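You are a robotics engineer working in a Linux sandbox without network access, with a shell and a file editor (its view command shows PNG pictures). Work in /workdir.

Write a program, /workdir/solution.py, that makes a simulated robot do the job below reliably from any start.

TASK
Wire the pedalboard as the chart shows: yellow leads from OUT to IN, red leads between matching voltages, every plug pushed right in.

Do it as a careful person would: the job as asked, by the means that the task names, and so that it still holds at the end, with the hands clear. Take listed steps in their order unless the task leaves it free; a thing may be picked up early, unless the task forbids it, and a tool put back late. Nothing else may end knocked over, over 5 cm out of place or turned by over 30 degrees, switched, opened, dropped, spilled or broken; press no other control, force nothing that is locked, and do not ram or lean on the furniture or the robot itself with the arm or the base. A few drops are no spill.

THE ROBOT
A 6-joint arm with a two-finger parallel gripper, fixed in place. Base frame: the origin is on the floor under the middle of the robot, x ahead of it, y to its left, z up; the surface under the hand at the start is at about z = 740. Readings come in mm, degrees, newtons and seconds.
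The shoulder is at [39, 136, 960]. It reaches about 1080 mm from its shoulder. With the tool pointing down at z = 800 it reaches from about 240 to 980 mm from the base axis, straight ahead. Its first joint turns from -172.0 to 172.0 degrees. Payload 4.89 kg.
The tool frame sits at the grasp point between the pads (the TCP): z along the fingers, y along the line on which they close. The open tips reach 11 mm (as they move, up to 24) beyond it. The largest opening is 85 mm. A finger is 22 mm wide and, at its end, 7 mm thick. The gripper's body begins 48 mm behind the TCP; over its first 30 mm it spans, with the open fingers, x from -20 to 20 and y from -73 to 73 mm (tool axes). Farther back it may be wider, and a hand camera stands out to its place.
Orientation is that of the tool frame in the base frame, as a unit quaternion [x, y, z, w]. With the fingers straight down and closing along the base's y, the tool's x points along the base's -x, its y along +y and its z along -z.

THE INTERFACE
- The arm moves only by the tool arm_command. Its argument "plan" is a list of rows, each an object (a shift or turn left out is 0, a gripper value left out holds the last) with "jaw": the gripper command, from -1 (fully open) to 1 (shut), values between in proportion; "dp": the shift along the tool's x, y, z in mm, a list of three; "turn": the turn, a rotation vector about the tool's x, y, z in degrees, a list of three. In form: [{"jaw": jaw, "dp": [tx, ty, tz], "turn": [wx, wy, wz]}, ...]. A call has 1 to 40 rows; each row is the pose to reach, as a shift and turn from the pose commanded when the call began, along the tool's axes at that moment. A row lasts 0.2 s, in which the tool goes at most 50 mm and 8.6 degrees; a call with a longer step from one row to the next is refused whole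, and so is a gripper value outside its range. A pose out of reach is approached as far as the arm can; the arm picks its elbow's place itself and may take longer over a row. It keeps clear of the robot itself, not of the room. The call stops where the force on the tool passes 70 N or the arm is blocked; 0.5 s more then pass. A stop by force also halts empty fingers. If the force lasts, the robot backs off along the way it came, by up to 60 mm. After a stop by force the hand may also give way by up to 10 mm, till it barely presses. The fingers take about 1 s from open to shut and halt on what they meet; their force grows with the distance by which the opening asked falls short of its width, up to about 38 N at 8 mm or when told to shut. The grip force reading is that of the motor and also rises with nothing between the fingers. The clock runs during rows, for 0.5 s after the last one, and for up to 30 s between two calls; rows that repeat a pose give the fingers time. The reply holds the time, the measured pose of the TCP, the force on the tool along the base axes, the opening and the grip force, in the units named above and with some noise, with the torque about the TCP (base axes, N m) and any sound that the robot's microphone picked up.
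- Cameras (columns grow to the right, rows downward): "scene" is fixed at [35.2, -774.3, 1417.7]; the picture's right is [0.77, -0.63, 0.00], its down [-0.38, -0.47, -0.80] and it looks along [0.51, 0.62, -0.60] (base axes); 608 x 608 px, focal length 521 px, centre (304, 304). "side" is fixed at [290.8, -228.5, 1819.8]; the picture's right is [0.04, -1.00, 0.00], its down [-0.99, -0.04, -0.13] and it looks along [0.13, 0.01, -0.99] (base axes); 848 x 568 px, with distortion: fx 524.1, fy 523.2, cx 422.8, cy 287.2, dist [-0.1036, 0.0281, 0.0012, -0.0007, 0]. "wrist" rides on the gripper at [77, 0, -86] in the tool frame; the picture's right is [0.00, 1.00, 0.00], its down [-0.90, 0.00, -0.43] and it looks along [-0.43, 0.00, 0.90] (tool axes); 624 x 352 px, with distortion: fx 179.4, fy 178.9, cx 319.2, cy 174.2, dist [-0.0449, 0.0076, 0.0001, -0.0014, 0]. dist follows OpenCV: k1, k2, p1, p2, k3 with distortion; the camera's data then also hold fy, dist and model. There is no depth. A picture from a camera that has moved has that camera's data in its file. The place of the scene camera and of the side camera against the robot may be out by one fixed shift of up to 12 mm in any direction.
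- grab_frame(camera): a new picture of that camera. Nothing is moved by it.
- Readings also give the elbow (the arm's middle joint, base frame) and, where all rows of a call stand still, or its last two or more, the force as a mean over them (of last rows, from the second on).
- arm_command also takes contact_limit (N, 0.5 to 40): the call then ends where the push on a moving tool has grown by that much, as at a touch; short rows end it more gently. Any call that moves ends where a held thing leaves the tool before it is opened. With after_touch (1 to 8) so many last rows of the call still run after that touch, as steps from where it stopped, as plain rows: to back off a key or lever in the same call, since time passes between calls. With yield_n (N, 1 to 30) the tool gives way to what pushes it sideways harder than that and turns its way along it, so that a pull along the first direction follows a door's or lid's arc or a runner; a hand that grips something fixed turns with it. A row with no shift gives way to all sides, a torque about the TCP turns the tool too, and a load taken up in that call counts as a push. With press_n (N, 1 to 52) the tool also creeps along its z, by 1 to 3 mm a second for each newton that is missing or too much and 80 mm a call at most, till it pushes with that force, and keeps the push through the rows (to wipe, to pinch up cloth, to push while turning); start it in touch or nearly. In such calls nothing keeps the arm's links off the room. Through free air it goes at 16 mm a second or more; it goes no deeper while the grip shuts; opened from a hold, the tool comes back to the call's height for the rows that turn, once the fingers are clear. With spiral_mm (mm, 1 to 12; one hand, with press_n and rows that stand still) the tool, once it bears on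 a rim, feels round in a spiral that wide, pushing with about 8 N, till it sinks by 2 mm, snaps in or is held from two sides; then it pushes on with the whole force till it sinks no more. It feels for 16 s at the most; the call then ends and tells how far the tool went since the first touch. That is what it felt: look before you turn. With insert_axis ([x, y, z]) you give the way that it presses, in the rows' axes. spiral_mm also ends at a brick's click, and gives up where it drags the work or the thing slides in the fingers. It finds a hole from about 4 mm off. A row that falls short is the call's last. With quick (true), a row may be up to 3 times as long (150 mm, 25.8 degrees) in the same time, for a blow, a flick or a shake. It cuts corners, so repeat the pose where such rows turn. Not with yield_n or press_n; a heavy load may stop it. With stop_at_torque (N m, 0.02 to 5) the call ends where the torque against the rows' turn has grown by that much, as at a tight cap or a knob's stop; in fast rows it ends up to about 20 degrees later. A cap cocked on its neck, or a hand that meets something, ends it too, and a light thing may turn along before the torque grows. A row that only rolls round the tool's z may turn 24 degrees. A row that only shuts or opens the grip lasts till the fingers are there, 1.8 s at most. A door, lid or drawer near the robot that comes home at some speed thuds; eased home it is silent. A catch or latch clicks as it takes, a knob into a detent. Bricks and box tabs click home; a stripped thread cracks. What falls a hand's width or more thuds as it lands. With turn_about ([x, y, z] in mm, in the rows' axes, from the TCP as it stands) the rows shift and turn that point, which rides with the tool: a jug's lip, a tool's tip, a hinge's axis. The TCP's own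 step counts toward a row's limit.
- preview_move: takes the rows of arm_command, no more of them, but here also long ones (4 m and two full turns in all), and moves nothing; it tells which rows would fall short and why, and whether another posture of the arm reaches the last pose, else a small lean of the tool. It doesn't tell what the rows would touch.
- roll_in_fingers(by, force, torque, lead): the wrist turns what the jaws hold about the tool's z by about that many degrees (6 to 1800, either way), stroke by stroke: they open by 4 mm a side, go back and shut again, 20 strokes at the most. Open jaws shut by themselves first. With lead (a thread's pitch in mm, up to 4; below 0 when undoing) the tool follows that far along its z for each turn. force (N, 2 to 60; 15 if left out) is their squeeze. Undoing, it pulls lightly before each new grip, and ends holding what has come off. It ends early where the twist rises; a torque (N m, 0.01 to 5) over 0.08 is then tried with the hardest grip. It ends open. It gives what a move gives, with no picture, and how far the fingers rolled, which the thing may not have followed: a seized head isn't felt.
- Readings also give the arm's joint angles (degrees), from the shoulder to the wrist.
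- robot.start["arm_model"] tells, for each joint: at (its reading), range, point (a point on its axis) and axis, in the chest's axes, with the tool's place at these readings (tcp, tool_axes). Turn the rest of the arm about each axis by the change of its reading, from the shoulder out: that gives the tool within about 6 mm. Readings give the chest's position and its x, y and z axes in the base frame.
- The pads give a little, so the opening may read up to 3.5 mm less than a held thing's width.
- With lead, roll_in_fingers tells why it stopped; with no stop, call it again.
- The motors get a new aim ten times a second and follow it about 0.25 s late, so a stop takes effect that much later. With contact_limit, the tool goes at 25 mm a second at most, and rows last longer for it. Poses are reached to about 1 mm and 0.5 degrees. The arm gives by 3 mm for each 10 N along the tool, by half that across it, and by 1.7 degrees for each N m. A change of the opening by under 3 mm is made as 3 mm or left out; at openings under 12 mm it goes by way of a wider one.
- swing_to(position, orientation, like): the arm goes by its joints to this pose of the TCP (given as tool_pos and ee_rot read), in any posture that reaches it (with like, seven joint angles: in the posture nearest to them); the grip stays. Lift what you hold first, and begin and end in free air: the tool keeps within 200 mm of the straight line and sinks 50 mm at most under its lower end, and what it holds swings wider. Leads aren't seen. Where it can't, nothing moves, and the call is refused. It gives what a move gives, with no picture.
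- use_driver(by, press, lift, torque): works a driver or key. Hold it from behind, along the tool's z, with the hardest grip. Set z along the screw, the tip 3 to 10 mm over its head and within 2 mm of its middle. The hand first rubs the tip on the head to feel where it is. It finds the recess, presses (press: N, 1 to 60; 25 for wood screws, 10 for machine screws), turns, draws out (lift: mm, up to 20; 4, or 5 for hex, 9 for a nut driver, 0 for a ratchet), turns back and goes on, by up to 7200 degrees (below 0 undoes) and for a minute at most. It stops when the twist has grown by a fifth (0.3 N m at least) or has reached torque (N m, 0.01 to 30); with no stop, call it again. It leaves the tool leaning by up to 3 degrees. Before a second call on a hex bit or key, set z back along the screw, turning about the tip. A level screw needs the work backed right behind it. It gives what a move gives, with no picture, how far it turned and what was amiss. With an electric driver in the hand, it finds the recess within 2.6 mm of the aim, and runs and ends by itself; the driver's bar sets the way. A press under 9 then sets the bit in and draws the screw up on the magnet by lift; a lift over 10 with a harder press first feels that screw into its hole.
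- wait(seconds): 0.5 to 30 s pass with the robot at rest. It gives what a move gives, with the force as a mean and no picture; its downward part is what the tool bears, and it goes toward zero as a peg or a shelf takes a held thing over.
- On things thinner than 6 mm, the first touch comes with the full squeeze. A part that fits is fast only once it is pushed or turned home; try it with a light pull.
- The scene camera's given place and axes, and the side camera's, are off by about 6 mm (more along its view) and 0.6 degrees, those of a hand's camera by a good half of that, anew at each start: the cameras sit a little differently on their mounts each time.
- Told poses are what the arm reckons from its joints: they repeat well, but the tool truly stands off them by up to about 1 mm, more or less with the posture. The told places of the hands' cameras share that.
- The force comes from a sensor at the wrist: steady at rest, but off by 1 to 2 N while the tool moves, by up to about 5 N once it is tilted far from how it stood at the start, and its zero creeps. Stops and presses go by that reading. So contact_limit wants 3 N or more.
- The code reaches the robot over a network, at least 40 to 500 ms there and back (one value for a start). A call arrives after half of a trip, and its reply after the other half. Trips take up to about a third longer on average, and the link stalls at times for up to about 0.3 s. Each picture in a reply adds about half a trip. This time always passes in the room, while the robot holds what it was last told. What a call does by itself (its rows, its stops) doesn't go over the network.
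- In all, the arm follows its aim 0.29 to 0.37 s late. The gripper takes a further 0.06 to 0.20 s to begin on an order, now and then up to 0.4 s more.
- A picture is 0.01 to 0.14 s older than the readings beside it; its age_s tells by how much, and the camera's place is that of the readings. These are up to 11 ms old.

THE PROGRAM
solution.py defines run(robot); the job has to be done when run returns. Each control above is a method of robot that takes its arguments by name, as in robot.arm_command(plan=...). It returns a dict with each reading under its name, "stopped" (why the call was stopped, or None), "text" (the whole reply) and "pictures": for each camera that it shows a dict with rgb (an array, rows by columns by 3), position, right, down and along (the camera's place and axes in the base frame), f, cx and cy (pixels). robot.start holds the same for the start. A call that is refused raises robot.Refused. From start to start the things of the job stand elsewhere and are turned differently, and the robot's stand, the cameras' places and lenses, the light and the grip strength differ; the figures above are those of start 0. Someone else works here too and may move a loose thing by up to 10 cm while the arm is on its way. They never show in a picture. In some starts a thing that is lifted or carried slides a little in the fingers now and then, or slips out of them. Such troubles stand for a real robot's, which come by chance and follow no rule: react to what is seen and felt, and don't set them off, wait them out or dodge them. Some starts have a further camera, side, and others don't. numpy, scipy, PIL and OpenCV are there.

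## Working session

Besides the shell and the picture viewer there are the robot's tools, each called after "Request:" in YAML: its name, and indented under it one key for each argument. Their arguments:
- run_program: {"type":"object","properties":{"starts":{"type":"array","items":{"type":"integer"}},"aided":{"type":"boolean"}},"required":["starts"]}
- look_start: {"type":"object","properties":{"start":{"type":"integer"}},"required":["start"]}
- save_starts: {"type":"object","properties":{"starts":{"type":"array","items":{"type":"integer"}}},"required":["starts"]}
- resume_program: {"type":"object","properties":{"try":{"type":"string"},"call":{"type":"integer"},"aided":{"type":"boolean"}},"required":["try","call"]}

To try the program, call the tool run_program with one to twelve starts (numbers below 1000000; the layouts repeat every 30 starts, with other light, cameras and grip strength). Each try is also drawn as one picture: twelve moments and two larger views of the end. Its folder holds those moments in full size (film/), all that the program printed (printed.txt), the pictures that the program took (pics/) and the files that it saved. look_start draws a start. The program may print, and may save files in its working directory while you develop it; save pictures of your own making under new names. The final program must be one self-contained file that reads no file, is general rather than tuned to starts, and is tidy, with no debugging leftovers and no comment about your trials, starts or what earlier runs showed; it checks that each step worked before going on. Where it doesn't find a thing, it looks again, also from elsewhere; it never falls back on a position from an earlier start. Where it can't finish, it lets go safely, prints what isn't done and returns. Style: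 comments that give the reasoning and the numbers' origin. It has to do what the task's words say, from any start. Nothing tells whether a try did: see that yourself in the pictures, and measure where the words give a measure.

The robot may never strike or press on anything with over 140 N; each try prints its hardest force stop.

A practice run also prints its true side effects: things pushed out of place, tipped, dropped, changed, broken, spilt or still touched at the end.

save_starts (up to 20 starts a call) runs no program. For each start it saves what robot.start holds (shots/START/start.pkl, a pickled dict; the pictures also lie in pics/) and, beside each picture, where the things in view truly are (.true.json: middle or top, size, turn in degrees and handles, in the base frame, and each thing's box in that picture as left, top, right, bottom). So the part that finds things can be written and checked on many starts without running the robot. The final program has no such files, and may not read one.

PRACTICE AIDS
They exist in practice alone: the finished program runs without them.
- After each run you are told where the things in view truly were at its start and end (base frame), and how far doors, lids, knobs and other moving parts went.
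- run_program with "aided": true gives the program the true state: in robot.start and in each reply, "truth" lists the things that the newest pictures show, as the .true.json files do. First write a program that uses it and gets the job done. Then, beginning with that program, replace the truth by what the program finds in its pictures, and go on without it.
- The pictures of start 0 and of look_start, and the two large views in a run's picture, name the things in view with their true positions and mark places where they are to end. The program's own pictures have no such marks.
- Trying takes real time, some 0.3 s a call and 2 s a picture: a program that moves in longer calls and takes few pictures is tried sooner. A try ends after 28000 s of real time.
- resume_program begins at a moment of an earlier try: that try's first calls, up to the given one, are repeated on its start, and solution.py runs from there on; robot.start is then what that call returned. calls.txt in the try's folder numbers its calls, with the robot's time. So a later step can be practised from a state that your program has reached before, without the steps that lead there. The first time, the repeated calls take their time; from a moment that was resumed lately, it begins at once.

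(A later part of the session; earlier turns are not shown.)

```bash
cd /workdir && cat src/35_plan.py; sed -n 1,108p src/00_head.py
```

```text
# ---------------------------------------------------------------------------------------------
# Planning: routes, viewpoints, grasps, and where to lay things.
# ---------------------------------------------------------------------------------------------
GRASP_ANGLES = (36.0, 42.0, 48.0)       # steeper suits the table, flatter suits the sockets
FETCH_ANGLES = (55.0, 72.0, 90.0)       # from either end, for a plug that is only to be moved
HOVER = 4.0                             # a pin's height over its socket before it goes in
SLIDING = 26.0                          # the opening at which one finger alone bears on a plug
SPREAD = 32.0                           # the opening that parts a patch lead's plugs by a finger or two
APPROACH = 45.0                         # the last, straight part of the way to a plug

Grasp = namedtuple('Grasp', 'score pose approach direct')
Lean = namedtuple('Lean', 'score azimuth')
Load = namedtuple('Load', 'plug anchor hang', defaults=(None, 0.0))


def work_opening(kind):
    """6 mm to spare on each side of a barrel."""
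    return 2 * kind.radius + 12.0


def route_slack(room, positions, rots, opening, load, skip):
    """How much room there is at each pose of a route: a row for each part of the arm and its load.

    The table counts as higher by the leads on it, and cords count less than hard things.
    """
    free = room.clearance(positions, rots, opening, skip=skip)
    slack = [free.pads + 2, free.rest - 2, np.maximum(free.table - 12, np.minimum(free.table, 2)),
             np.maximum(free.cords, 0.3 * free.cords) + 6, free.wrist + 6]
    if load:
        tip, tail = positions + rots @ load.plug.tip, positions + rots @ load.plug.tail
        slack += [room.distance(tip, skip=skip), tip[:, 2] - room.table, room.cord_distance(tip, skip) + 6]
        if load.anchor is not None:
            slack.append(load.plug.kind.cord - 10 - np.linalg.norm(tail - load.anchor, axis=1))
        if load.hang:
            below = positions[:, None] - np.linspace(0.5, 1.0, 4)[:, None] * load.hang * UP
            gaps = np.minimum(room.distance(below), room.cord_distance(below))
            slack.append(np.maximum(np.minimum(gaps, below[..., 2] - room.table).min(1) - 8, 0))
    return np.array(slack)


def route_cost(room, corners, opening, load=None, skip=()):
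    """Infinite if the route through these poses is tighter on the way than at its ends."""
    positions, rots = interpolate([corners[0], *corners], 15.0, 4.0)
    slack = route_slack(room, positions, rots, opening, load, skip)
    at_ends = slack[:, [0, -1]].min(1, keepdims=True)
    if (slack[:, 3:] < np.clip(np.minimum(at_ends, max(at_ends.min(), -4.0)), -30.0, 2.0) - 2.0).any():
        return np.inf
    slack = slack.min(0)
    # The arm cuts corners at speed, so 20 mm of room is worth a detour. Loops of cord catch on
    # fingers that go across, far less on those that go up or down.
    across = np.linalg.norm(np.diff((positions + TIP * rots[..., 2])[:, :2], axis=0), axis=1)
    barred = any(np.linalg.norm(corner[0] - pose[0]) < 20 for corner in corners[1:-1] for pose in room.barred)
    return (len(slack) + 2 * len(corners) + 0.03 * np.sum(np.maximum(20 - slack, 0) ** 2) + 300 * barred
            + 0.04 * (across + 1) @ room.tangle(positions, rots)[1:])


def cheapest(room, routes, opening, load=None, skip=()):
    """The best of some routes, without its first pose; None if none of them is free."""
    costs = [route_cost(room, corners, opening, load, skip) for corners in routes]
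    return routes[np.argmin(costs)][1:] if np.isfinite(min(costs)) else None


def turning_along(points, first, last, rest=None, share=0.0):
    """Poses along a chain of points, the hand's angles going from first to last. If rest is given
    (azimuths at both ends, pitch), they pass through that, which takes this share of the way."""
    lengths = np.cumsum([0.0, *np.linalg.norm(np.diff(points, axis=0), axis=1) + 1e-3])
    knots, angles = [0.0, 1.0], [first, last]
    if rest:
        knots, angles = [0.0, share, 1 - share, 1.0], [first, (rest[0], rest[2], 0), (rest[1], rest[2], 0), last]
    stops = np.union1d(lengths / lengths[-1], knots)
    positions = np.stack([np.interp(stops, lengths / lengths[-1], column) for column in np.transpose(points)], 1)
    return list(zip(positions, hand_rotation(*(np.interp(stops, knots, column) for column in np.transpose(angles)))))


def plan_route(room, start, goal, opening, load=None, skip=(), via=()):
    """The corners of the cheapest of some up-across-down routes, or None if none of them is free.

    Near the robot the arm reaches best with the fingers straight down, and far from it with the
    hand leaning toward it, so some routes pass through these postures.
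    """
    first, last = hand_angles(*start), hand_angles(*goal)
    heights = [(z, z) for z in room.board.origin[2] + np.array([-99, 50, 110, 170, 230, 300])]
    heights += [(start[0][2] + a, goal[0][2] + b) for a, b in ((40, 40), (100, 0), (0, 100), (40, 150))]
    heights = {(max(low, start[0][2]), max(high, goal[0][2])) for low, high in heights}
    turns = [(None, 0.0), *itertools.product([(first[0], last[0], 0.0), (180.0, 180.0, -35.0)], (0.01, 0.35))]
    routes = []
    for (low, high), turn in itertools.product(sorted(heights), turns):
        corners = turning_along([(*start[0][:2], low), *via, (*goal[0][:2], high)], first, last, *turn)
        routes.append([start, *corners[int(low == start[0][2]):len(corners) - int(high == goal[0][2])], goal])
    return (cheapest(room, routes, opening, load, skip)
            or cheapest(room, detours(start, goal, via), opening, load, skip))


def detours(start, goal, via):
    """Routes for far out, where the stretched arm can't turn the hand: it turns nearer the robot."""
    routes = []
    for nearer, higher, lift in grid((120, 240), (80, 160, 240), (5, 50, 110)):
        ends = [position + higher * UP - nearer * unit((position - SHOULDER) * (1, 1, 0))
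                for position in (start[0], *via, goal[0])]
        if via:
            ends[0][2] = ends[1][2] = via[0][2]
        routes.append([start, shifted(start, lift * UP), *turning_along(ends, hand_angles(*start), hand_angles(*goal)),
                       shifted(goal, lift * UP), goal])
    return routes


def plan_carry(room, start, goal, load, sweep):
    """The route for a power lead's second plug: up over the first, round, and down from behind.

    A slack cord beside a leaning hand catches on the fingers' knuckles. So the hand stays upright,
    with the cord hanging below it, until the cord's other end is at its back.

    An earlier lead may stand in a loop that reaches 45 mm past a pedal's jack, and the fingers would
    press it under the plug. With sweep they come down in front of it, and push it back. The loop
    folds the way that it is rubbed, so past the knobs they go low, and then rise toward the jack.
    """
    first, last = hand_angles(*start), hand_angles(*goal)
    u, v, _ = room.board.to_local([load.anchor, goal[0]]).T
    for front, height, pitch in grid((60, 45, 30, 0) if sweep else (0,), (255, 220, 185), (10, 0, -12)):
        apex = room.board.to_base([u[0], v[0], height])
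        behind = room.board.to_base([u.mean(), v.max() + 20, 175.0])
        low = shifted(goal, front * (0.1 * UP - room.board.v))
        sweeping = [low, shifted(goal, -min(front, 30) * room.board.v), shifted(goal, 8 * UP)] if front else []
        corners = [start, (apex, hand_rotation(first[0], pitch)), (apex, hand_rotation(last[0], pitch)),
                   (behind, hand_rotation(last[0], min(pitch, last[1] / 2))), shifted(low, 100 * UP), *sweeping, goal]
        if np.isfinite(route_cost(room, corners, 12.0, load)):
            return corners[1:]
    return None


def plan_view(room, target, distance, opening, now, wish):
    """The free pose with a clear sight of the target that scores most, by wish(sights) less the
    hand's turn to get there; None if there is none."""
    angles = grid(np.arange(0, 360, 15), np.arange(-45, 46, 15))
    poses = viewpoint(target, distance, *angles.T)
    sights = unit(target - poses[0] - poses[1] @ CAMERA)
    slack = route_slack(room, *poses, opening, None, ()).min(0)
    line = target - sights[:, None] * np.linspace(18, distance, 16)[:, None]
    turns = np.abs(hand_angles(*poses) - hand_angles(*now)).sum(1)
    score = (wish(sights) - turns / 600 - 0.03 * np.maximum(25 - slack, 0) - 0.04 * room.tangle(*poses)
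             - 0.15 * np.maximum(8 - room.distance(line).min(1), 0) - 0.02 * np.maximum(Posture(*poses).span - 740, 0))
    best = np.argmax(np.where(slack > 8, score, -np.inf))
    return (poses[0][best], poses[1][best]) if slack[best] > 8 else None


def plan_lean(room, held, name, wish, spread):
    """A score, and the azimuth near wish to which the hand can lean while it plugs in here;
    None if there is no room for it."""
    leans = wish + np.arange(-spread, spread + 1, 7.5)
    faces = room.board.socket(name) + np.array([0.0, 20.0, 45.0])[:, None, None] * UP
    positions, rots = upright_pose(held, faces, leans)
    free = room.clearance(positions, np.broadcast_to(rots, (3, *rots.shape)), 2 * held.kind.radius + 8, skip=(name,))
    slack = np.min([free.pads + 4, free.rest, np.maximum(free.cords, 0.3 * free.cords) + 8, free.wrist + 3], (0, 1))
    stretch = np.maximum(heading(leans)[:, 0], 0)       # leaning away from the robot
    score = np.where(slack > 3, np.minimum(slack, 10) - 0.03 * np.abs(leans - wish) - 6 * stretch, -np.inf)
    return Lean(score.max(), leans[np.argmax(score)]) if slack.max() > 3 else None


def plan_grasp(room, plug, name, loose, views, wish=None, skip=()):
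    """The best direct grasp (one to put the plug into this socket with), else the best of any kind;
    None if there is none. At an outlet a steep grasp would bring the camera down on the pack;
    at the pedals it can be as steep as lets the fingers pass over the knobs.

    Where a loose plug lies close, the hand may go off the middle, to get a finger in between.
    """
    reversed_plug = Plug(plug.kind, plug.middle, -plug.axis)
    crowded = any(np.linalg.norm(other.middle - plug.middle) < 70 for other in loose)
    depths = (10.0, plug.kind.radius - 0.7, plug.kind.radius - 2.0)
    steep = () if name in OUTLETS else (55.0,) if plug.kind is YELLOW else (54.0, 58.0)
    for direct, ends, angles in ((True, [plug], GRASP_ANGLES + steep), (False, [plug, reversed_plug], FETCH_ANGLES)):
        for offsets in [(0.0,), (-4.5, -2.5, 2.5, 4.5)][:1 + crowded]:
            grasps = [Grasp(*best_side(room, *choice, loose, offsets, views, wish, skip), direct)
                      for choice in itertools.product(ends, angles, depths)]
            best = max(grasps, key=lambda grasp: grasp.score)
            if np.isfinite(best.score):
                return best
    return None


def best_side(room, plug, angle, depth, loose, offsets, views, wish, skip):
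    """Score, pose and approach of the best way round a plug to take it, with the hand off its
    middle by one of the offsets, and near the azimuth wish."""
    kind = plug.kind
    up, aside = axes(plug.axis, UP + 1e-3 * room.board.v).T[:2]
    turns = [0.0] if plug.middle[2] < room.table + 20 else np.radians(np.arange(0.0, 360.0, 15.0))
    turns, off = grid(turns, offsets).T
    sides = np.cos(turns)[:, None] * up + np.sin(turns)[:, None] * aside
    positions, rots = grasp_pose(plug, sides, angle, depth)
    positions = positions + off[:, None] * rots[..., 1]
    approaches = APPROACH * unit(sides + UP)
    way = positions + np.array([0.0, 0.3, 0.65, 1.0])[:, None, None] * approaches
    free = room.clearance(way, np.broadcast_to(rots, (4, *rots.shape)), work_opening(kind), loose, skip)
    free = Clearance(*np.min(free, 1))
    score = (1.5 * np.minimum(free.pads, 4) + 0.8 * np.minimum(free.rest, 12) + 0.3 * np.minimum(free.cords, 0)
             + 0.2 * np.minimum(free.wrist - 15, 0) + 1.2 * min(depth, kind.radius) + 0.3 * depth - 0.15 * angle)
    if wish is not None:
        score -= 0.06 * np.abs(wrap(azimuth_of(rots[..., 0]) - wish))
    # Cords that lie where the pads come down would be pinched along.
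    landing = grid((-PAD, -PAD / 2), (-1, 1), (TIP - 6, TIP)) * (1, work_opening(kind) / 2, 1)
    landing = positions[:, None] + landing @ np.swapaxes(rots, 1, 2)
    score -= 8 * (clutter(views, landing) * (landing[..., 2] < room.table + 12)).max(1) + 1.5 * np.abs(off)
    # If it must, the wrist may brush the top third of a patch lead's arch, which bends aside.
    fits = (free.pads > -1.0) & (free.rest > 2) & (free.table > 0) & (free.wrist > -28) & (rots[:, 2, 2] < -0.25)
    for position, rot in room.barred:
        turned = np.degrees(Rotation.from_matrix(rot.T @ rots).magnitude())
        fits &= (np.linalg.norm(positions - position, axis=1) > 12) | (turned > 14)
    score = np.where(fits, score, -np.inf)
    index = np.argmax(score)
    return score[index], (positions[index], rots[index]), approaches[index]


def plan_sliding(room, plug, loose, tied=False):
    """For a plug that lies too close to something for a finger: poses that slide it out under one
    fingertip, lengthwise and on an arc; None if there is no room for that. One that is tied to a
    socket by its cord can only go tail first."""
    aside, plans = unit(np.cross(UP, plug.axis)), []
    for side, way, facing in grid((1, -1), (-1,) if tied else (1, -1), (0, 180)):
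        centre = plug.middle + 80 * side * aside
        turns = Rotation.from_rotvec(side * way * np.linspace(0, 40, 5)[:, None] * UP, degrees=True).as_matrix()
        # The plug lags a little behind the finger. The idle finger is on the inside of the arc.
        start = (plug.middle - 4 * way * plug.axis + (SLIDING / 2 + 3.5) * side * aside
                 + (plug.kind.radius + 2 + tip_reach(SLIDING)) * UP)
        poses = centre + turns @ (start - centre), turns @ hand_rotation(azimuth_of(plug.axis) + facing, 0.0)
        free = Clearance(*np.min(room.clearance(*poses, SLIDING), 1))
        ends = np.array([plug.tip, plug.middle, plug.tail]) - centre
        gap = room.distance(centre + ends @ turns[-1].T, loose).min() - plug.kind.radius
        if min(gap, free.pads, free.rest - 8, free.wrist) > 0 and np.ptp(Posture(*poses).roll) < 90:
            # Pulled by its head, it leaves its neighbour's cord behind too.
            plans.append((min(gap, 25) + 8 * way - abs(Posture(*poses).roll[0]) / 100, len(plans), list(zip(*poses))))
    return max(plans)[2] if plans else None


def plan_spreading(room, plug, loose, views):
    """For a patch plug that lies against its partner: a pose with the shut fingers on the bare
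    table between their two cords; None if there is none."""
    poses = []
    for other in loose:
        if plug.kind is other.kind is YELLOW and np.linalg.norm(other.middle - plug.middle) < 35:
            frame = axes(UP, plug.axis + other.axis)
            between = np.append((plug.tail + other.tail)[:2] / 2, room.table + 1.0)
            footprint = box_points((-PAD - 1, -9, 2), (PAD + 1, 9, 2), 1.5) @ frame.T
            for back, aside, facing in grid(range(20, 56, 5), range(-9, 10, 3), (0, 180)):
                place = between + frame @ (-back, aside, 0)
                pose = place + TIP * UP, hand_rotation(azimuth_of(frame[:, 0]) + facing, 0.0)
                free = room.clearance(*pose, SPREAD, loose)
                if min(free.pads, free.rest - 8, free.wrist) > 0 and clutter(views, place + footprint).max() < 0.5:
                    poses.append((back + abs(aside) + abs(Posture(*pose).roll) / 100, len(poses), pose))
    return min(poses)[2] if poses else None


def ease_of_taking(room, plug, name, loose, spread):
    """How well a plug that is to be laid like this can be taken, should its cord turn it by spread."""
    grasps = [plan_grasp(room, Plug(plug.kind, plug.middle - 10 * plug.axis, heading(azimuth_of(plug.axis) + turn)),
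                         name, loose, []) for turn in (-spread, 0, spread)]
    return np.mean([grasp.score if grasp and grasp.direct else -10.0 for grasp in grasps])


def plan_put_down(room, held, name, now, loose, views):
    """Poses that lay a whole lead on a bare part of the table, its cord trailing; None if there is none."""
    kind, places = held.kind, []
    trail = kind.cord / 2 + 30
    area = box_points((-trail, -60, -kind.radius), (60, 60, -kind.radius), 6)
    for u, v, turn in grid((-440, -380, -320, -260, 260, 320, 380, 440), np.arange(-180, 181, 45), range(0, 360, 30)):
        plug = Plug(kind, room.board.to_base([u, v, kind.radius - BOARD_HEIGHT]), heading(room.board.facing + turn))
        spot = plug.middle + area @ axes(UP, plug.axis).T
        if room.distance(spot[::7]).min() > 5:
            places.append((150 * bare(views, spot).mean() - np.linalg.norm(plug.middle - now) / 40, plug))
    ways = []
    for score, plug in sorted(places, key=lambda place: -place[0]):
        down = lying_pose(held, plug.middle + 1.5 * UP, azimuth_of(plug.axis))
        way = [shifted(down, kind.hang * UP - 0.6 * trail * plug.axis), shifted(down, 25 * UP - 15 * plug.axis), down]
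        if route_slack(room, *interpolate([way[0], *way], 15.0), work_opening(kind), None, ()).min() > 0:
            ways.append((score + 2 * ease_of_taking(room, plug, name, loose, 35), way))
        if len(ways) == 30:
            break
    return max(ways, key=lambda way: way[0])[1] if ways else None


def laying_places(room, first, second, loose, bearings):
    """Where a power lead's free end can lie while the other is in the first socket, each with a
    score for how well it can be taken to the second; the best first.

    Its cord turns it till it points away from the socket and up to 5 degrees farther to the front,
    and lets it lie 240 mm from there, give or take 40 mm. So it is kept away from the loose plugs
    and the cords behind them.
    """
    socket, places = room.board.socket(first), []
    for away in heading(bearings):
        plug = Plug(RED, np.append((socket + 240 * away)[:2], room.table + RED.radius), away)
        spot = plug.middle + box_points((-40, -20, 0), (70, 20, 0), 4) @ axes(UP, away).T
        cord = socket + np.linspace(15, 150, 20)[:, None] * away + 35 * UP
        # Nearer the robot than the pedals, the table may end.
        if (room.board.to_local(spot)[:, 1].min() > -110 and room.distance(spot).min() > 5
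                and min(room.distance(cord, skip=(first,)).min(), room.cord_distance(cord, (first,)).min()) > 6):
            crowding = sum(ramp(segment_distance(spot, other.tip, other.tail - 110 * other.axis), 45, 5).mean()
                           for other in loose)
            turned = replace(plug, axis=unit(away - 0.09 * room.board.v))
            places.append((ease_of_taking(room, turned, second, [], 10) - 14 * crowding, plug))
    return sorted(places, key=lambda place: -place[0])


def plan_laying(room, first, second, loose, held):
    """For a power lead on its way to the first socket: how its free end will lie, the hand's
    lean at the socket, and the way there; None if there is none.

    The free end is dragged behind the plug that is held. The cord has to leave the hand at its
    back, so the hand must be able to lean the other way. The left is the better side: fetched from
    the right, a lead lays its slack on the pedal, where the plug may come down on it.
    """
    plans = []
    for score, laid in laying_places(room, first, second, loose, np.arange(0.0, 360.0, 7.5)):
        lean = plan_lean(room, held, first, azimuth_of(-laid.axis), 60)
        over = room.board.socket(first) + (RED.pin + HOVER) * UP
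        way = lean and plan_drag(room, held, laid, upright_pose(held, over, lean.azimuth))
        if way:
            plans.append((score + 0.5 * lean.score - 8 * (laid.axis @ room.board.u > 0), laid, lean.azimuth, way))
    return max(plans, key=lambda plan: plan[0])[1:] if plans else None


def plan_turning(room, first, second, loose, held, start, tried):
    """For a free end that is held the wrong way: the poses that lay it down again, nearby if
    that can be, so that it can be taken the right way; None if there are none.

    Where it has been laid before (tried), or lay about as its cord turns it, it would come to lie
    the same way again.
    """
    anchor, now = room.plug_in(first, RED).tail, held.to_base(start)
    bearing = azimuth_of(now.middle - anchor)
    spoilt = [azimuth_of(plug.middle - anchor) for plug in tried]
    if now.axis @ heading(bearing) > 0.9:
        spoilt.append(bearing)
    for spread in (45.0, 180.0):
        bearings = [angle for angle in bearing + np.arange(-spread, spread, 7.5)
                    if all(abs(wrap(angle - other)) > 14 for other in spoilt)]
        for score, laid in laying_places(room, first, second, loose, bearings):
            down = lying_pose(held, laid.middle + 1.5 * UP, azimuth_of(laid.axis))
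            free = room.clearance(*down, work_opening(RED), loose)
            if score > -5 and min(free.pads, free.rest, free.wrist + 20) > 2:
                corners = plan_route(room, start, shifted(down, 25 * UP), 12.0, Load(held, anchor))
                if corners:
                    return [*corners, shifted(down, 10 * UP), down]
    return None


def plan_drag(room, held, laid, hover):
    """Poses that lower a hanging plug to the table beyond laid, tip it over and drag it there."""
    touch = laid.tip + 25 * laid.axis
    tipped, end = touch + (RED.hang - 40) * UP - 15 * laid.axis, hover[0] + 12 * UP
    points = [touch + (RED.hang + 20) * UP, tipped, 0.3 * tipped + 0.7 * end, end]
    last, ways = hand_angles(*hover), []
    for share, pitch in itertools.product((0.0, 0.5, 1.0), (last[1], 0.0)):
        first = (last[0] + share * (180.0 - last[0]), pitch, 0.0)
        way = [*turning_along(points[:3], first, last), (points[3], hover[1]), hover]
        slack = route_slack(room, *interpolate([way[0], *way], 15.0, 4.0), 12.0, Load(held), ()).min(0)
        if slack.min() > 1:
            ways.append((share + np.mean(np.maximum(20 - slack, 0)), len(ways), way))
    return min(ways)[2] if ways else None


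"""Wire the pedalboard: three yellow patch leads and four red power leads.

Lengths are in mm and angles in degrees. Board coordinates have their origin in the middle of the
pedals' row of sockets, u to the right along that row, v to the back and the third axis up.
"""
import itertools
from collections import namedtuple
from contextlib import contextmanager, suppress
from dataclasses import dataclass, replace

import cv2
import numpy as np
from scipy.optimize import least_squares
from scipy.spatial.transform import Rotation

UP = np.array([0.0, 0.0, 1.0])

# ---------------------------------------------------------------------------------------------
# The things. Sizes are measured in calibrated pictures of the hand camera.
# ---------------------------------------------------------------------------------------------
TABLE_Z = 740.0
BOARD_HEIGHT = 65.5             # table to the tops of the pedals and of the battery pack
PLATE_HEIGHT = 20.5             # the black plate under them
PEDALS = {'ECHO': -158.4, 'TREMOLO': -52.8, 'DRIVE': 52.8, 'FUZZ': 158.4}     # u of each middle
OUTLETS = {'18V': -90.0, '15V': -30.0, '12V': 30.0, '9V': 90.0}
OUTLET_V = 77.0
SOCKETS = {f'{pedal} {name}': (u + du, 0.0) for pedal, u in PEDALS.items()
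           for name, du in (('OUT', -30.0), ('DC', 0.0), ('IN', 30.0))}
SOCKETS.update({name: (u, OUTLET_V) for name, u in OUTLETS.items()})

# What the chart shows, in the order of work. The patch leads come first, as the limp power leads
# could cover their jacks. The outlets are filled from the left, as the hand leans over those to
# the right. Of each power lead, the socket from which its free end lies handiest comes first.
PATCHES = [('ECHO IN', 'TREMOLO OUT'), ('TREMOLO IN', 'DRIVE OUT'), ('DRIVE IN', 'FUZZ OUT')]
FEEDS = [('18V', 'DRIVE DC'), ('15V', 'TREMOLO DC'), ('ECHO DC', '12V'), ('9V', 'FUZZ DC')]

CHART_HALF_WIDTH, CHART_LENGTH, CHART_LEAN = 210.0, 297.0, 30.0      # an A3 card, leaning back

RGB = {'blue': (40, 85, 180), 'orange': (225, 120, 35), 'green': (60, 145, 55),
       'red': (190, 35, 35), 'grey': (175, 178, 182), 'black': (45, 45, 48),
       'wood': (190, 165, 120), 'white': (200, 198, 192)}
PEDAL_COLOURS = ('blue', 'orange', 'green', 'red')


@dataclass(frozen=True)
class Kind:
    """A kind of lead. Each plug is a metal pin, a coloured barrel and a black boot, in a line."""
    colour: str
    radius: float
    barrel: float
    pin: float
    boot: float
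    cord: float
    hang: float     # how far below the TCP the other plug ends when one is held up


YELLOW = Kind('yellow', 7.0, 30.0, 30.0, 10.0, 185.0, 125.0)
RED = Kind('red', 6.0, 26.0, 10.0, 10.0, 290.0, 275.0)


def unit(v):
    v = np.asarray(v, float)
    return v / np.maximum(np.linalg.norm(v, axis=-1, keepdims=True), 1e-9)


def heading(azimuth):
    """The level direction at this angle from the base's x."""
    a = np.radians(azimuth)
    return np.stack([np.cos(a), np.sin(a), np.zeros_like(a)], -1)


def azimuth_of(v):
    return np.degrees(np.arctan2(v[..., 1], v[..., 0]))


def wrap(angle):
    return (angle + 180.0) % 360.0 - 180.0


def axes(z, x):
    """The right-handed frame with this z, and its x as near as can be to the one given."""
    z = unit(z)
    x = unit(x - np.sum(x * z, -1, keepdims=True) * z)
    return np.stack([x, np.cross(z, x), z], -1)


def grid(*ranges):
    return np.array(list(itertools.product(*ranges)), float)


class Frame:
    """An upright frame (the board's or the chart's); facing is the azimuth of its v."""

    def __init__(self, origin, facing):
        self.origin, self.facing = np.array(origin, float), float(facing)
        self.u, self.v = heading(facing - 90.0), heading(facing)
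        self.rot = np.stack([self.u, self.v, UP], 1)

    def to_base(self, points):
        return np.asarray(points, float) @ self.rot.T + self.origin

    def to_local(self, points):
        return (np.asarray(points, float) - self.origin) @ self.rot

    def socket(self, name):
        return self.to_base([*SOCKETS[name], 0.0])
```

```bash
cd /workdir && tail -75 runs/056_start1371/log.txt | cut -c1-220; tail -5 runs/056_start1371/calls.txt | cut -c1-200; ls runs/056_start1371 | head -20; cat src/dev.py; cat mkres.py; cat d_cont.py d_x1362.py
```

```text
   t498 (5.3/0.0) 3r {'contact_limit': 7.0} p [522.0, -110.1, 895.2] F [1.2, 1.3, 4.4] w 20.8 e1.6/0.26 
   t505 (4.7/0.2) 8r {'contact_limit': 12.0} p [551.7, 29.1, 926.7] F [-0.1, -0.5, 0.7] w 23.8 e1.0/0.10 
   t508 (2.1/0.0) 14r  p [606.7, 286.4, 883.4] F [-0.3, 0.0, 0.0] w 23.8 e0.8/0.13 
   k075 wrist
SCAN red -309 -85 ['(-313 -147 -59.5 az290 el0 q1.04)', '(-299 -186 -59.5 az290 el0 q1.04)', '(-295 -107 -59.5 az280 el0 q1.04)', '(-318 -23 -59.5 az287 el0 q1.03)', '(-302 -66 -59.5 az280 el0 q1.02)']
   t510 (2.8/0.5) 3r  p [656.2, 309.1, 882.5] F [-0.8, -0.3, -0.2] w 23.8 e0.5/0.14 
   k076 wrist
SCAN red -340 -40 ['(-313 -147 -59.5 az290 el0 q1.05)', '(-302 -66 -59.5 az279 el0 q1.04)', '(-295 -107 -59.5 az279 el0 q1.04)', '(-330 17 -59.5 az287 el0 q1.04)', '(-318 -22 -59.5 az287 el0 q1.03)']
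   t514 (3.4/0.6) 9r  p [638.3, 271.2, 821.7] F [1.3, 1.2, 3.4] w 23.8 e0.5/0.14 
   k077 wrist
FIT 2 (-330 18 -60.6 az285 el2 q1.04)
   t518 (3.9/0.3) 18r  p [646.5, 290.4, 808.9] F [-1.4, 1.2, 1.3] w 23.8 e1.1/0.19 
   k078 wrist
FIT 3 (-330 17 -60.3 az287 el1 q1.05)
GRASP 10.1 [278.  54.  -0.] 36.0 True 
   t520 (1.7/0.1) 2r  p [646.0, 288.5, 778.6] F [-1.6, 0.8, 1.5] w 23.8 e1.1/0.14 
   t521 (1.1/0.0) 5r {'contact_limit': 8.0} p [646.0, 288.4, 763.8] F [-1.4, 1.0, 1.9] w 23.8 e1.1/0.14 
   t523 (1.5/0.0) 2r  p [645.9, 288.4, 763.8] F [-1.8, 1.0, 2.0] w 11.9 e1.1/0.14 
LAY (-155 282 -59.5 az31 el0 q1.00)
   t530 (15.3/1.2) 27r  p [927.9, 79.3, 1041.4] F [0.8, 0.6, 1.9] w 11.9 e0.7/0.12 
   t536 (15.3/0.0) 23r  p [657.0, -48.2, 847.8] F [1.1, 0.7, 1.8] w 11.9 e0.6/0.15 
   k079 wrist
HOLD -0.125 
   t537 (5.8/0.0) 3r  p [657.0, -48.4, 842.0] F [-0.7, 0.5, 5.6] w 11.9 e1.2/0.12 
   t538 (4.7/0.0) 2r  p [657.1, -48.9, 839.7] F [-3.6, 2.3, 11.5] w 11.9 e2.4/0.45 
PROBE 0 0 2.3 [-0.5 -0.1 -3.5] [-4.7  1.6  9.7]
   t540 (5.1/0.0) 3r  p [656.8, -48.7, 838.6] F [-2.9, 0.2, 16.6] w 11.9 e5.1/0.47 
PUSH 1.1 [-4.  -0.5 14.7] False
   t541 (6.1/0.0) 3r  p [656.8, -49.1, 837.6] F [-0.0, 1.9, 21.0] w 11.9 e6.3/0.98 
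PUSH 2.1 [-1.1  1.2 19.1] False
   t542 (5.9/0.0) 2r  p [656.9, -48.6, 837.9] F [3.2, -1.8, 2.5] w 11.9 e0.7/0.34 
   k080 wrist
HOLD -0.375 
   t544 (7.9/0.0) 2r  p [656.8, -48.1, 837.6] F [1.7, 0.4, 1.8] w 20.5 e0.8/0.35 
   t545 (6.2/0.0) 3r  p [660.4, -36.3, 866.1] F [1.1, 0.8, 1.2] w 20.5 e0.6/0.32 
   k081 wrist
STANDING 15V 0 -4.375 0.2 0.91 
   t547 (9.9/0.0) 6r  p [662.0, -30.5, 864.7] F [0.4, 0.0, 1.5] w 20.5 e0.4/0.14 
   t549 (7.4/0.0) 2r  p [662.0, -30.4, 864.6] F [0.2, 0.3, 1.5] w 7.3 e0.5/0.14 
PRESS 7.3 0.0
   t550 (6.5/0.0) 3r  p [662.1, -30.5, 864.6] F [-1.3, 1.2, 9.8] w 7.3 e3.6/0.21 
PUSH 0.0 [-1.7  1.2  8.3] False
   t552 (7.3/0.0) 3r  p [662.5, -30.9, 864.5] F [-1.8, 2.0, 17.5] w 7.3 e7.5/0.24 
PUSH 0.1 [-2.2  2.  15.9] False
   t553 (6.5/0.0) 3r  p [662.6, -30.9, 860.8] F [-0.9, -0.4, 17.7] w 7.3 e7.9/0.22 ['heard: snap']
PUSH 3.8 [-1.3 -0.4 16.2] True
   t554 (4.5/0.0) 2r  p [662.1, -30.5, 860.8] F [1.8, -0.3, 5.1] w 7.3 e2.3/0.22 
FELT 3.1
   t556 (8.0/0.0) 2r  p [662.1, -30.6, 860.8] F [0.5, 0.2, 1.2] w 20.1 e2.3/0.22 
   t558 (7.7/0.0) 5r  p [660.6, -36.2, 865.5] F [1.2, 0.3, 1.2] w 20.1 e0.4/0.15 
   k082 wrist
STANDING 15V 0 -0.875 -0.2 0.92 
   t561 (14.2/0.0) 7r {'contact_limit': 7.0} p [675.9, -28.5, 901.2] F [1.7, 1.9, -2.2] w 19.5 e0.0/0.00 ["stopped in row 4: the force on the tool changed by as much as was asked; the commanded pose now lies on the row's
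FREE 0 0
   t562 (5.4/0.0) 7r {'contact_limit': 7.0} p [676.1, -29.0, 902.7] F [1.7, 1.7, -4.1] w 19.5 e0.0/0.00 ["stopped in row 3: the force on the tool changed by as much as was asked; the commanded pose now lies on the row's 
   t563 (4.9/0.0) 2r  p [675.5, -28.4, 901.4] F [1.2, 1.3, -2.8] w 19.5 e0.5/0.70 
FREE 100 180
   t567 (14.3/0.0) 11r {'contact_limit': 7.0} p [685.7, 11.8, 897.6] F [0.1, -0.3, -1.0] w 20.1 e0.0/0.00 ["stopped in row 5: the force on the tool changed by as much as was asked; the commanded pose now lies on the row'
   t569 (6.3/0.0) 5r  p [675.8, -28.7, 901.6] F [-0.5, -0.2, -5.0] w 19.5 e0.5/0.16 
FREE 70 90
   t571 (11.4/0.0) 10r {'contact_limit': 7.0} p [703.3, -36.0, 899.6] F [-0.3, 0.7, -3.4] w 19.5 e0.0/0.00 ["stopped in row 4: the force on the tool changed by as much as was asked; the commanded pose now lies on the row
   t573 (5.6/0.0) 5r  p [676.4, -28.5, 902.0] F [1.0, 0.5, -3.5] w 19.5 e0.9/0.43 
FREE 70 270
   t576 (9.1/0.0) 10r {'contact_limit': 7.0} p [649.3, -21.1, 899.0] F [2.2, 0.4, -3.2] w 19.5 e0.0/0.00 ["stopped in row 4: the force on the tool changed by as much as was asked; the commanded pose now lies on the row's
   t577 (6.9/0.0) 5r  p [675.6, -28.8, 901.6] F [-0.1, 0.3, -4.2] w 19.5 e0.6/0.15 
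FREE 100 135
   t581 (10.9/0.0) 11r {'contact_limit': 7.0} p [713.9, -8.1, 899.2] F [-0.1, 0.3, -1.3] w 20.1 e0.0/0.00 ["stopped in row 5: the force on the tool changed by as much as was asked; the commanded pose now lies on the row'
   t583 (7.0/0.0) 6r  p [675.3, -28.5, 901.7] F [0.1, -0.2, -5.3] w 19.5 e0.8/0.27 
FREE 100 225
   t586 (11.6/0.0) 11r {'contact_limit': 7.0} p [658.4, 1.1, 896.4] F [1.8, -0.8, -2.2] w 19.5 e0.0/0.00 ["stopped in row 4: the force on the tool changed by as much as was asked; the commanded pose now lies on the row's
   t588 (8.2/0.0) 5r  p [676.1, -29.1, 901.6] F [0.1, 0.3, -4.9] w 19.5 e0.7/0.25 
FREE 70 0
   t590 (7.9/0.0) 10r {'contact_limit': 7.0} p [671.0, -47.8, 897.9] F [0.5, 1.4, -2.0] w 19.5 e0.0/0.00 ["stopped in row 3: the force on the tool changed by as much as was asked; the commanded pose now lies on the row's
   t592 (5.7/0.0) 4r  p [675.7, -27.9, 900.9] F [-0.1, -0.3, -2.2] w 19.5 e0.7/0.29 
   k083 wrist
339 585.9 s arm_command
340 587.6 s arm_command
341 590.0 s arm_command
342 591.5 s arm_command
343 591.6 s grab_frame
calls.txt
film.png
k001.pkl
k002.pkl
k003.pkl
k004.pkl
k005.pkl
k006.pkl
k007.pkl
k008.pkl
k009.pkl
k010.pkl
k011.pkl
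k012.pkl
k013.pkl
k014.pkl
k015.pkl
k016.pkl
k017.pkl
k018.pkl
import pickle as _pk, time as _tm
_KEPT=[0]; _T=[_tm.time(),_tm.process_time()]
_LOG=[None]
def log(*a):
    if _LOG[0] is None: _LOG[0]=open('log.txt','a',buffering=1)
    print(*a,file=_LOG[0])
_STD=('time','tool_pos','ee_rot','ft_force','torque','gripper_width','gripper_force','joint angles','elbow','chest position','chest axes',"joints allow a turn about the tool's z of",'mean force')
def trace(arm,n,options):
    L=arm.reading; extra=[l[:150] for l in L['text'].split('\n') if l.split(':')[0] not in _STD+('stops so far',)]
    o={k:(np.round(v,2).tolist() if not isinstance(v,bool) else v) for k,v in options.items() if k!='insert_axis'}
    now=[_tm.time(),_tm.process_time()]
    log('   t%.0f (%.1f/%.1f) %dr'%(L['time'],now[0]-_T[0],now[1]-_T[1],n),o or '','p',L['tool_pos'],'F',arm.force.round(1).tolist(),'w',L['gripper_width'],'e%.1f/%.2f'%(np.linalg.norm(arm.measured[0]-arm.pose[0]),np.degrees(Rotation.from_matrix(arm.measured[1].T@arm.pose[1]).magnitude())),extra or '')
    _T[:]=now
def keep(arm,picture,camera):
    _KEPT[0]+=1
    d={k:v for k,v in picture.items() if k!='rgb'}
    d['jpg']=cv2.imencode('.png',picture['rgb'])[1]
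    d.update(camera=camera,correction=arm.correction,gains=arm.gains,tool=arm.measured,width=arm.width,time=arm.reading['time'],truth=getattr(arm,'truth',None))
    _pk.dump(d,open('k%03d.pkl'%_KEPT[0],'wb')); log('   k%03d'%_KEPT[0],camera)

def show(room,p):
    m=room.board.to_local(p.middle); a=p.axis@room.board.rot
    return '(%.0f %.0f %.1f az%.0f el%.0f q%.2f)'%(*m,np.degrees(np.arctan2(-a[0],a[1]))%360,np.degrees(np.arcsin(a[2])),p.quality)

def _true(job,p):
    T=[t for t in (getattr(job.arm,'truth',None) or []) if t['name'].startswith(p.kind.colour) and t['name'].endswith('plug')]
    c=p.middle+p.axis*(10 if p.kind is YELLOW else 0)
    T=[t for t in T if np.linalg.norm(t['centre']-c)<25]
    return (min(T,key=lambda t:np.linalg.norm(t['centre']-c)),c) if T else (None,c)
def in_hand(job):
    t,c=_true(job,job.held.to_base(job.arm.measured)); r=job.arm.measured[1]
    return '' if t is None else 'true: out %.1f up %.1f tilt %d'%((t['centre']-c)@unit(r[:,0]*(1,1,0)),(t['centre']-c)[2],t['tilt'])
def true_miss(job,p):
    t,c=_true(job,p)
    return '' if t is None else 'err %s at %s tilt %d'%(((c-t['centre'])@job.room.board.rot).round(1),job.room.board.to_local(t['centre']).round(),t['tilt'])
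# mkres.py RUN_START : prelude for resumed drivers (board, camera, chart from the run's first pictures)
exec(open('/workdir/dl.py').read())
r=sys.argv[1]; s=int(r.split('_')[1])%30
o,f,co,cf=pickle.load(open('boards.pkl','rb'))[s]
V=[kept(r,k) for k in (1,2,3,4)]; b,corr,n,e=calibrate(V,Frame(o,f)); g=white_balance(V,b)
print(f'''
def resumed(robot):
    job=Job(robot); job.room=Room(Frame({b.origin.tolist()},{b.facing}),Frame({co.tolist()},{cf}))
    job.arm.correction=np.array({corr.tolist()}); job.arm.gains=np.array({g.tolist()},np.float32)
    job.arm.opening=0.0 if job.arm.width<16 else job.arm.width
    return job
def nominal(kind,angle):
    p=Plug(kind,np.array([600.,0,750]),np.array([1.,0,0])); return p.to_tool(grasp_pose(p,UP,angle,kind.radius-.7))
''')
def cont(robot,done,pair,tries=6):
    job=resumed(robot); room=job.room
    for p in done:
        for n in p: room.seated[n]=YELLOW if p in PATCHES else RED
    for _ in range(tries):
        try:
            job.wire(YELLOW if pair in PATCHES else RED,pair); break
        except Setback as s:
            log('SETBACK',pair,s); print(s); job.arm.look(); job.recover(pair)
    job.withdraw(); job.arm.look(); print(list(room.seated)[-2:])

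# 54 0.08543176171312439
def resumed(robot):
    job=Job(robot); job.room=Room(Frame([702.5592374385878, -206.41433849928228, 805.0646786782457],-0.7658214393546924),Frame([898.0, -350.66666666666663, 740.0],-3.3333333333333335))
    job.arm.correction=np.array([2.430462911486677, 0.22941334505217215, 0.9268392351594169, -0.23354884882840038, 0.11323852930486165, 0.25400658667339293]); job.arm.gains=np.array([0.9382628202438354, 1.0, 1.0556198358535767],np.float32)
    job.arm.opening=0.0 if job.arm.width<16 else job.arm.width
    return job

def cont(robot,done,pair,tries=6):
    job=resumed(robot); room=job.room
    for p in done:
        for n in p: room.seated[n]=YELLOW if p in PATCHES else RED
    for _ in range(tries):
        try:
            job.wire(YELLOW if pair in PATCHES else RED,pair); break
        except Setback as s:
            log('SETBACK',pair,s); print(s); job.arm.look(); job.recover(pair)
    job.withdraw(); job.arm.look(); print(list(room.seated)[-2:])
def run(robot):
    job=resumed(robot); room,arm=job.room,job.arm
    for p in PATCHES+FEEDS:
        for n in p: room.seated[n]=YELLOW if p in PATCHES else RED
    del room.seated['FUZZ DC']
    job.free_ends['9V']=Plug(RED,room.board.to_base([-130,165,-59.5]),heading(room.board.facing+70))
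    pair=('9V','FUZZ DC')
    for _ in range(4):
        try:
            job.wire(RED,pair); break
        except Setback as s:
            log('SETBACK',pair,s); print(s); job.arm.look(); job.arm.look('scene'); job.recover(pair)
    job.withdraw(); job.arm.look(); print(list(room.seated)[-2:])
```

```bash
cd /workdir && grep -v "^   t\|^   k\|RESYNC" runs/056_start1385/log.txt | cut -c1-250 | awk 'f||/LAY/{f=1;print}' | head -120
```

```text
LAY (-211 284 -59.5 az30 el0 q1.00)
HOLD 0.625 
PROBE 0 0 1.7 [ 0.9 -0.2 -2.9] [-1.8 -0.7  7. ]
PUSH 1.7 [-2.6 -0.8 13.5] False
PUSH 2.4 [ 0.3  0.3 15.4] False
HOLD -0.125 
STANDING 18V 0 -4.125 0.6 0.99 
PRESS 7.5 0.0
PUSH 0.0 [-0.1 -0.1 10.8] False
PUSH 0.5 [-1.  -0.4 17.8] False
PUSH 4.7 [ 0.2  0.7 17.7] True
FELT 0.7
STANDING 18V 0 0.375 0.4 1.01 
SCAN red -211 284 ['(-245 274 -59.5 az10 el0 q1.02)']
SETBACK ('18V', 'DRIVE DC') there was no room to take the plug
BOARD AT [ 0.3 -0.   0. ] -0.1 11 [ 3.7 -5.3  0. ]
SCAN red -245 274 ['(-244 274 -59.5 az10 el0 q1.02)']
SETBACK ('18V', 'DRIVE DC') there was no room to take the plug
BOARD AT [0.4 0.1 0. ] -0.07 13 [ 4.9 -5.4  0. ]
SCAN red -244 274 ['(-244 274 -59.5 az10 el0 q1.01)']
SETBACK ('18V', 'DRIVE DC') there was no room to take the plug
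BOARD AT [ 0.3 -0.2  0. ] -0.04 13 [ 3.7 -5.2  0. ]
SCAN red -244 274 ['(-245 274 -59.5 az10 el0 q1.02)']
SETBACK ('18V', 'DRIVE DC') there was no room to take the plug
BOARD AT [0.4 0.  0. ] -0.07 13 [ 5. -8.  0.]
SCAN red -245 274 ['(-245 274 -59.5 az10 el0 q1.02)']
SETBACK ('18V', 'DRIVE DC') there was no room to take the plug
BOARD AT [0.3 0.1 0. ] -0.04 13 [ 3.7 -6.7  0. ]
SCAN red -245 274 ['(-245 274 -59.5 az11 el0 q1.02)']
SETBACK ('18V', 'DRIVE DC') there was no room to take the plug
BOARD AT [ 0.4 -0.   0. ] -0.08 13 [ 4.9 -6.6  0. ]
SCAN red -265 -35 ['(-259 -107 -59.5 az271 el0 q1.02)', '(-288 -68 -59.5 az281 el0 q1.01)', '(-296 -27 -59.5 az282 el0 q1.00)', '(-257 -149 -59.5 az268 el0 q0.95)']
SCAN red -340 -40 ['(-296 -27 -59.5 az281 el0 q1.03)', '(-287 -68 -59.5 az281 el0 q1.02)', '(-258 -106 -59.5 az271 el0 q1.02)', '(-258 -148 -59.5 az271 el0 q1.01)']
SCAN red -340 130 ['(-296 -27 -59.5 az281 el0 q1.01)', '(-287 -68 -59.5 az280 el0 q0.98)', '(-218 131 -59.5 az308 el0 q0.85)', '(-211 121 -59.5 az318 el0 q0.83)']
FIT 2 (-296 -27 -61.3 az284 el2 q0.98)
FIT 3 (-296 -27 -61.3 az282 el1 q0.99)
GRASP 10.1 [275.  54.  -0.] 36.0 True 
LAY (-123 298 -59.5 az23 el0 q1.00)
HOLD -0.125 
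PROBE 0 0 1.6 [ 0.4 -0.6 -2.9] [ 1.  -0.7  8.6]
PUSH 1.1 [ 0.3 -0.4 13.1] False
PUSH 2.5 [-1.3  0.6 18.8] False
HOLD 0.375 
STANDING 15V 0 -3.625 -0.1 0.75 
PRESS 7.5 0.0
PUSH 0.0 [-1.8  1.   8.7] False
PUSH 0.1 [-1.4  0.3 16.6] False
PUSH 4.1 [-0.5  0.4 17.7] True
FELT 2.4
STANDING 15V 0 0.625 0.7 0.95 
SCAN red -123 298 ['(-153 304 -59.5 az19 el0 q1.03)', '(-245 273 -59.5 az10 el0 q1.00)', '(-212 117 -59.5 az308 el0 q0.66)']
FIT 2 (-153 305 -60.3 az17 el-1 q1.02)
FIT 3 (-153 304 -60.4 az19 el1 q1.04)
GRASP 6.6 [11. 32.  0.] 58.0 True 
HOLD 1.125 
PROBE 0 0 2.0 [ 0.1  0.4 -3.3] [-1.3  2.5  8. ]
PUSH 1.6 [ 0.3  0.1 13.1] False
PUSH 2.8 [ 0.2  0.1 16.7] False
HOLD 0.375 
STANDING TREMOLO DC 0 -3.375 -0.4 0.97 
PRESS 7.5 0.0
PUSH 0.0 [-1.4  0.3  8.5] False
PUSH 0.0 [-1.8  0.1 16.9] False
PUSH 4.2 [-0.4 -1.  15.4] True
FELT 0.9
STANDING TREMOLO DC 0 -0.125 -0.1 0.99 
SCAN red -229 195 ['(-245 275 -59.5 az10 el0 q1.03)', '(-219 129 -59.5 az303 el0 q0.75)', '(-209 119 -59.5 az308 el0 q0.67)']
SCAN red -340 -40 ['(-258 -148 -59.5 az271 el0 q1.02)', '(-259 -106 -59.5 az271 el0 q1.02)', '(-219 131 -59.5 az308 el0 q0.82)', '(-210 123 -59.5 az318 el0 q0.80)']
SCAN red -340 130 ['(-246 275 -59.5 az10 el0 q1.03)', '(-219 131 -59.5 az308 el0 q0.75)']
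FIT 2 (-259 -107 -61.1 az272 el-1 q1.01)
FIT 3 (-259 -107 -60.9 az272 el-0 q1.02)
GRASP 10.1 [264.  54.  -0.] 36.0 True 
LAY (-390 -63 -59.5 az105 el0 q1.00)
HOLD -0.125 
PROBE 0 0 1.9 [ 0.1  0.2 -3.3] [-1.4  0.4  6.3]
PUSH 2.3 [-3.1  0.4 14.3] False
PUSH 5.8 [ 1.6  1.  10.4] True
PUSH 6.2 [ 0.2  0.  19.4] True
STANDING ECHO DC 0 -0.375 -0.4 1.05 
SCAN red -390 -63 ['(-396 -104 -59.5 az105 el0 q1.01)']
FIT 2 (-397 -104 -60.7 az103 el-2 q1.00)
FIT 3 (-397 -104 -60.8 az104 el-0 q1.03)
GRASP 10.1 [97. 54.  0.] 36.0 True 
HOLD 0.125 
PROBE 0 0 1.8 [ 0.   0.3 -3.4] [1.2 0.2 6.4]
PUSH 1.8 [-0.4  1.2 14.1] False
PUSH 5.2 [ 0.1  0.3 11.7] True
PUSH 6.2 [-1.3  0.4 15.9] True
STANDING 12V 0 -0.375 0.2 0.96 
SCAN red -214 124 ['(-246 275 -59.5 az11 el0 q1.03)', '(-212 120 -59.5 az318 el0 q0.82)', '(-219 130 -59.5 az308 el0 q0.73)']
SCAN red -340 -40 ['(-219 131 -59.5 az308 el0 q0.74)']
SCAN red -340 130 ['(-218 132 -59.5 az308 el0 q0.87)', '(-211 121 -59.5 az318 el0 q0.85)']
SLIDE (-219 130 -59.5 az308 el0 q0.73) ['(-219 130 -59.5 az308 el0 q0.88)', '(-210 121 -59.5 az318 el0 q0.86)'] [25.5 35.3  0. ]
SETBACK ('9V', 'FUZZ DC') there was no room to take the plug
BOARD AT [0.3 0.  0. ] -0.07 5 [ 2.4 -0.   0. ]
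SCAN red -216 125 ['(-237 283 -59.5 az21 el0 q1.01)', '(-205 127 -59.5 az318 el0 q0.97)', '(-204 148 -59.5 az304 el0 q0.94)']
SCAN red -340 -40 []
SCAN red -340 130 []
SLIDE (-204 148 -59.5 az304 el0 q0.94) ['(-205 127 -59.5 az322 el0 q0.99)', '(-202 149 -59.5 az303 el0 q0.98)'] [27.8 33.5  0. ]
SETBACK ('9V', 'FUZZ DC') there was no room to take the plug
BOARD AT [0.2 0.  0. ] -0.07 5 [ 3.8 -6.7  0. ]
SCAN red -204 138 ['(-193 130 -59.5 az314 el0 q1.03)', '(-188 164 -59.5 az297 el0 q1.01)', '(-80 109 -59.5 az78 el0 q0.55)']
SCAN red -340 -40 []
SCAN red -340 130 []
FIT 2 (-188 165 -60.5 az298 el2 q1.01)
FIT 3 (-188 164 -60.9 az297 el1 q1.02)
GRASP 9.0 [289.  42.  -0.] 48.0 True 
LAY (-57 267 -59.5 az38 el0 q1.00)
HOLD 0.625 
PROBE 0 0 2.8 [ 0.6  0.1 -3.6] [0.3 1.5 6.3]
PUSH 2.0 [-2.   1.1 14.2] False
PUSH 4.5 [-0.5  1.5 14.8] False
PUSH 6.1 [-0.4  1.6 14.6] True
PUSH 6.4 [-1.3  2.8 20.5] True
STANDING 9V 0 0.375 0.4 0.9 
SCAN red -57 267 ['(-84 270 -59.5 az35 el0 q1.04)', '(-236 282 -59.5 az22 el0 q1.02)']
FIT 2 (-84 270 -60.6 az35 el1 q1.04)
FIT 3 (-83 270 -60.7 az35 el1 q1.04)
GRASP 4.5 [27. 32.  0.] 58.0 True 
HOLD 1.625 
```

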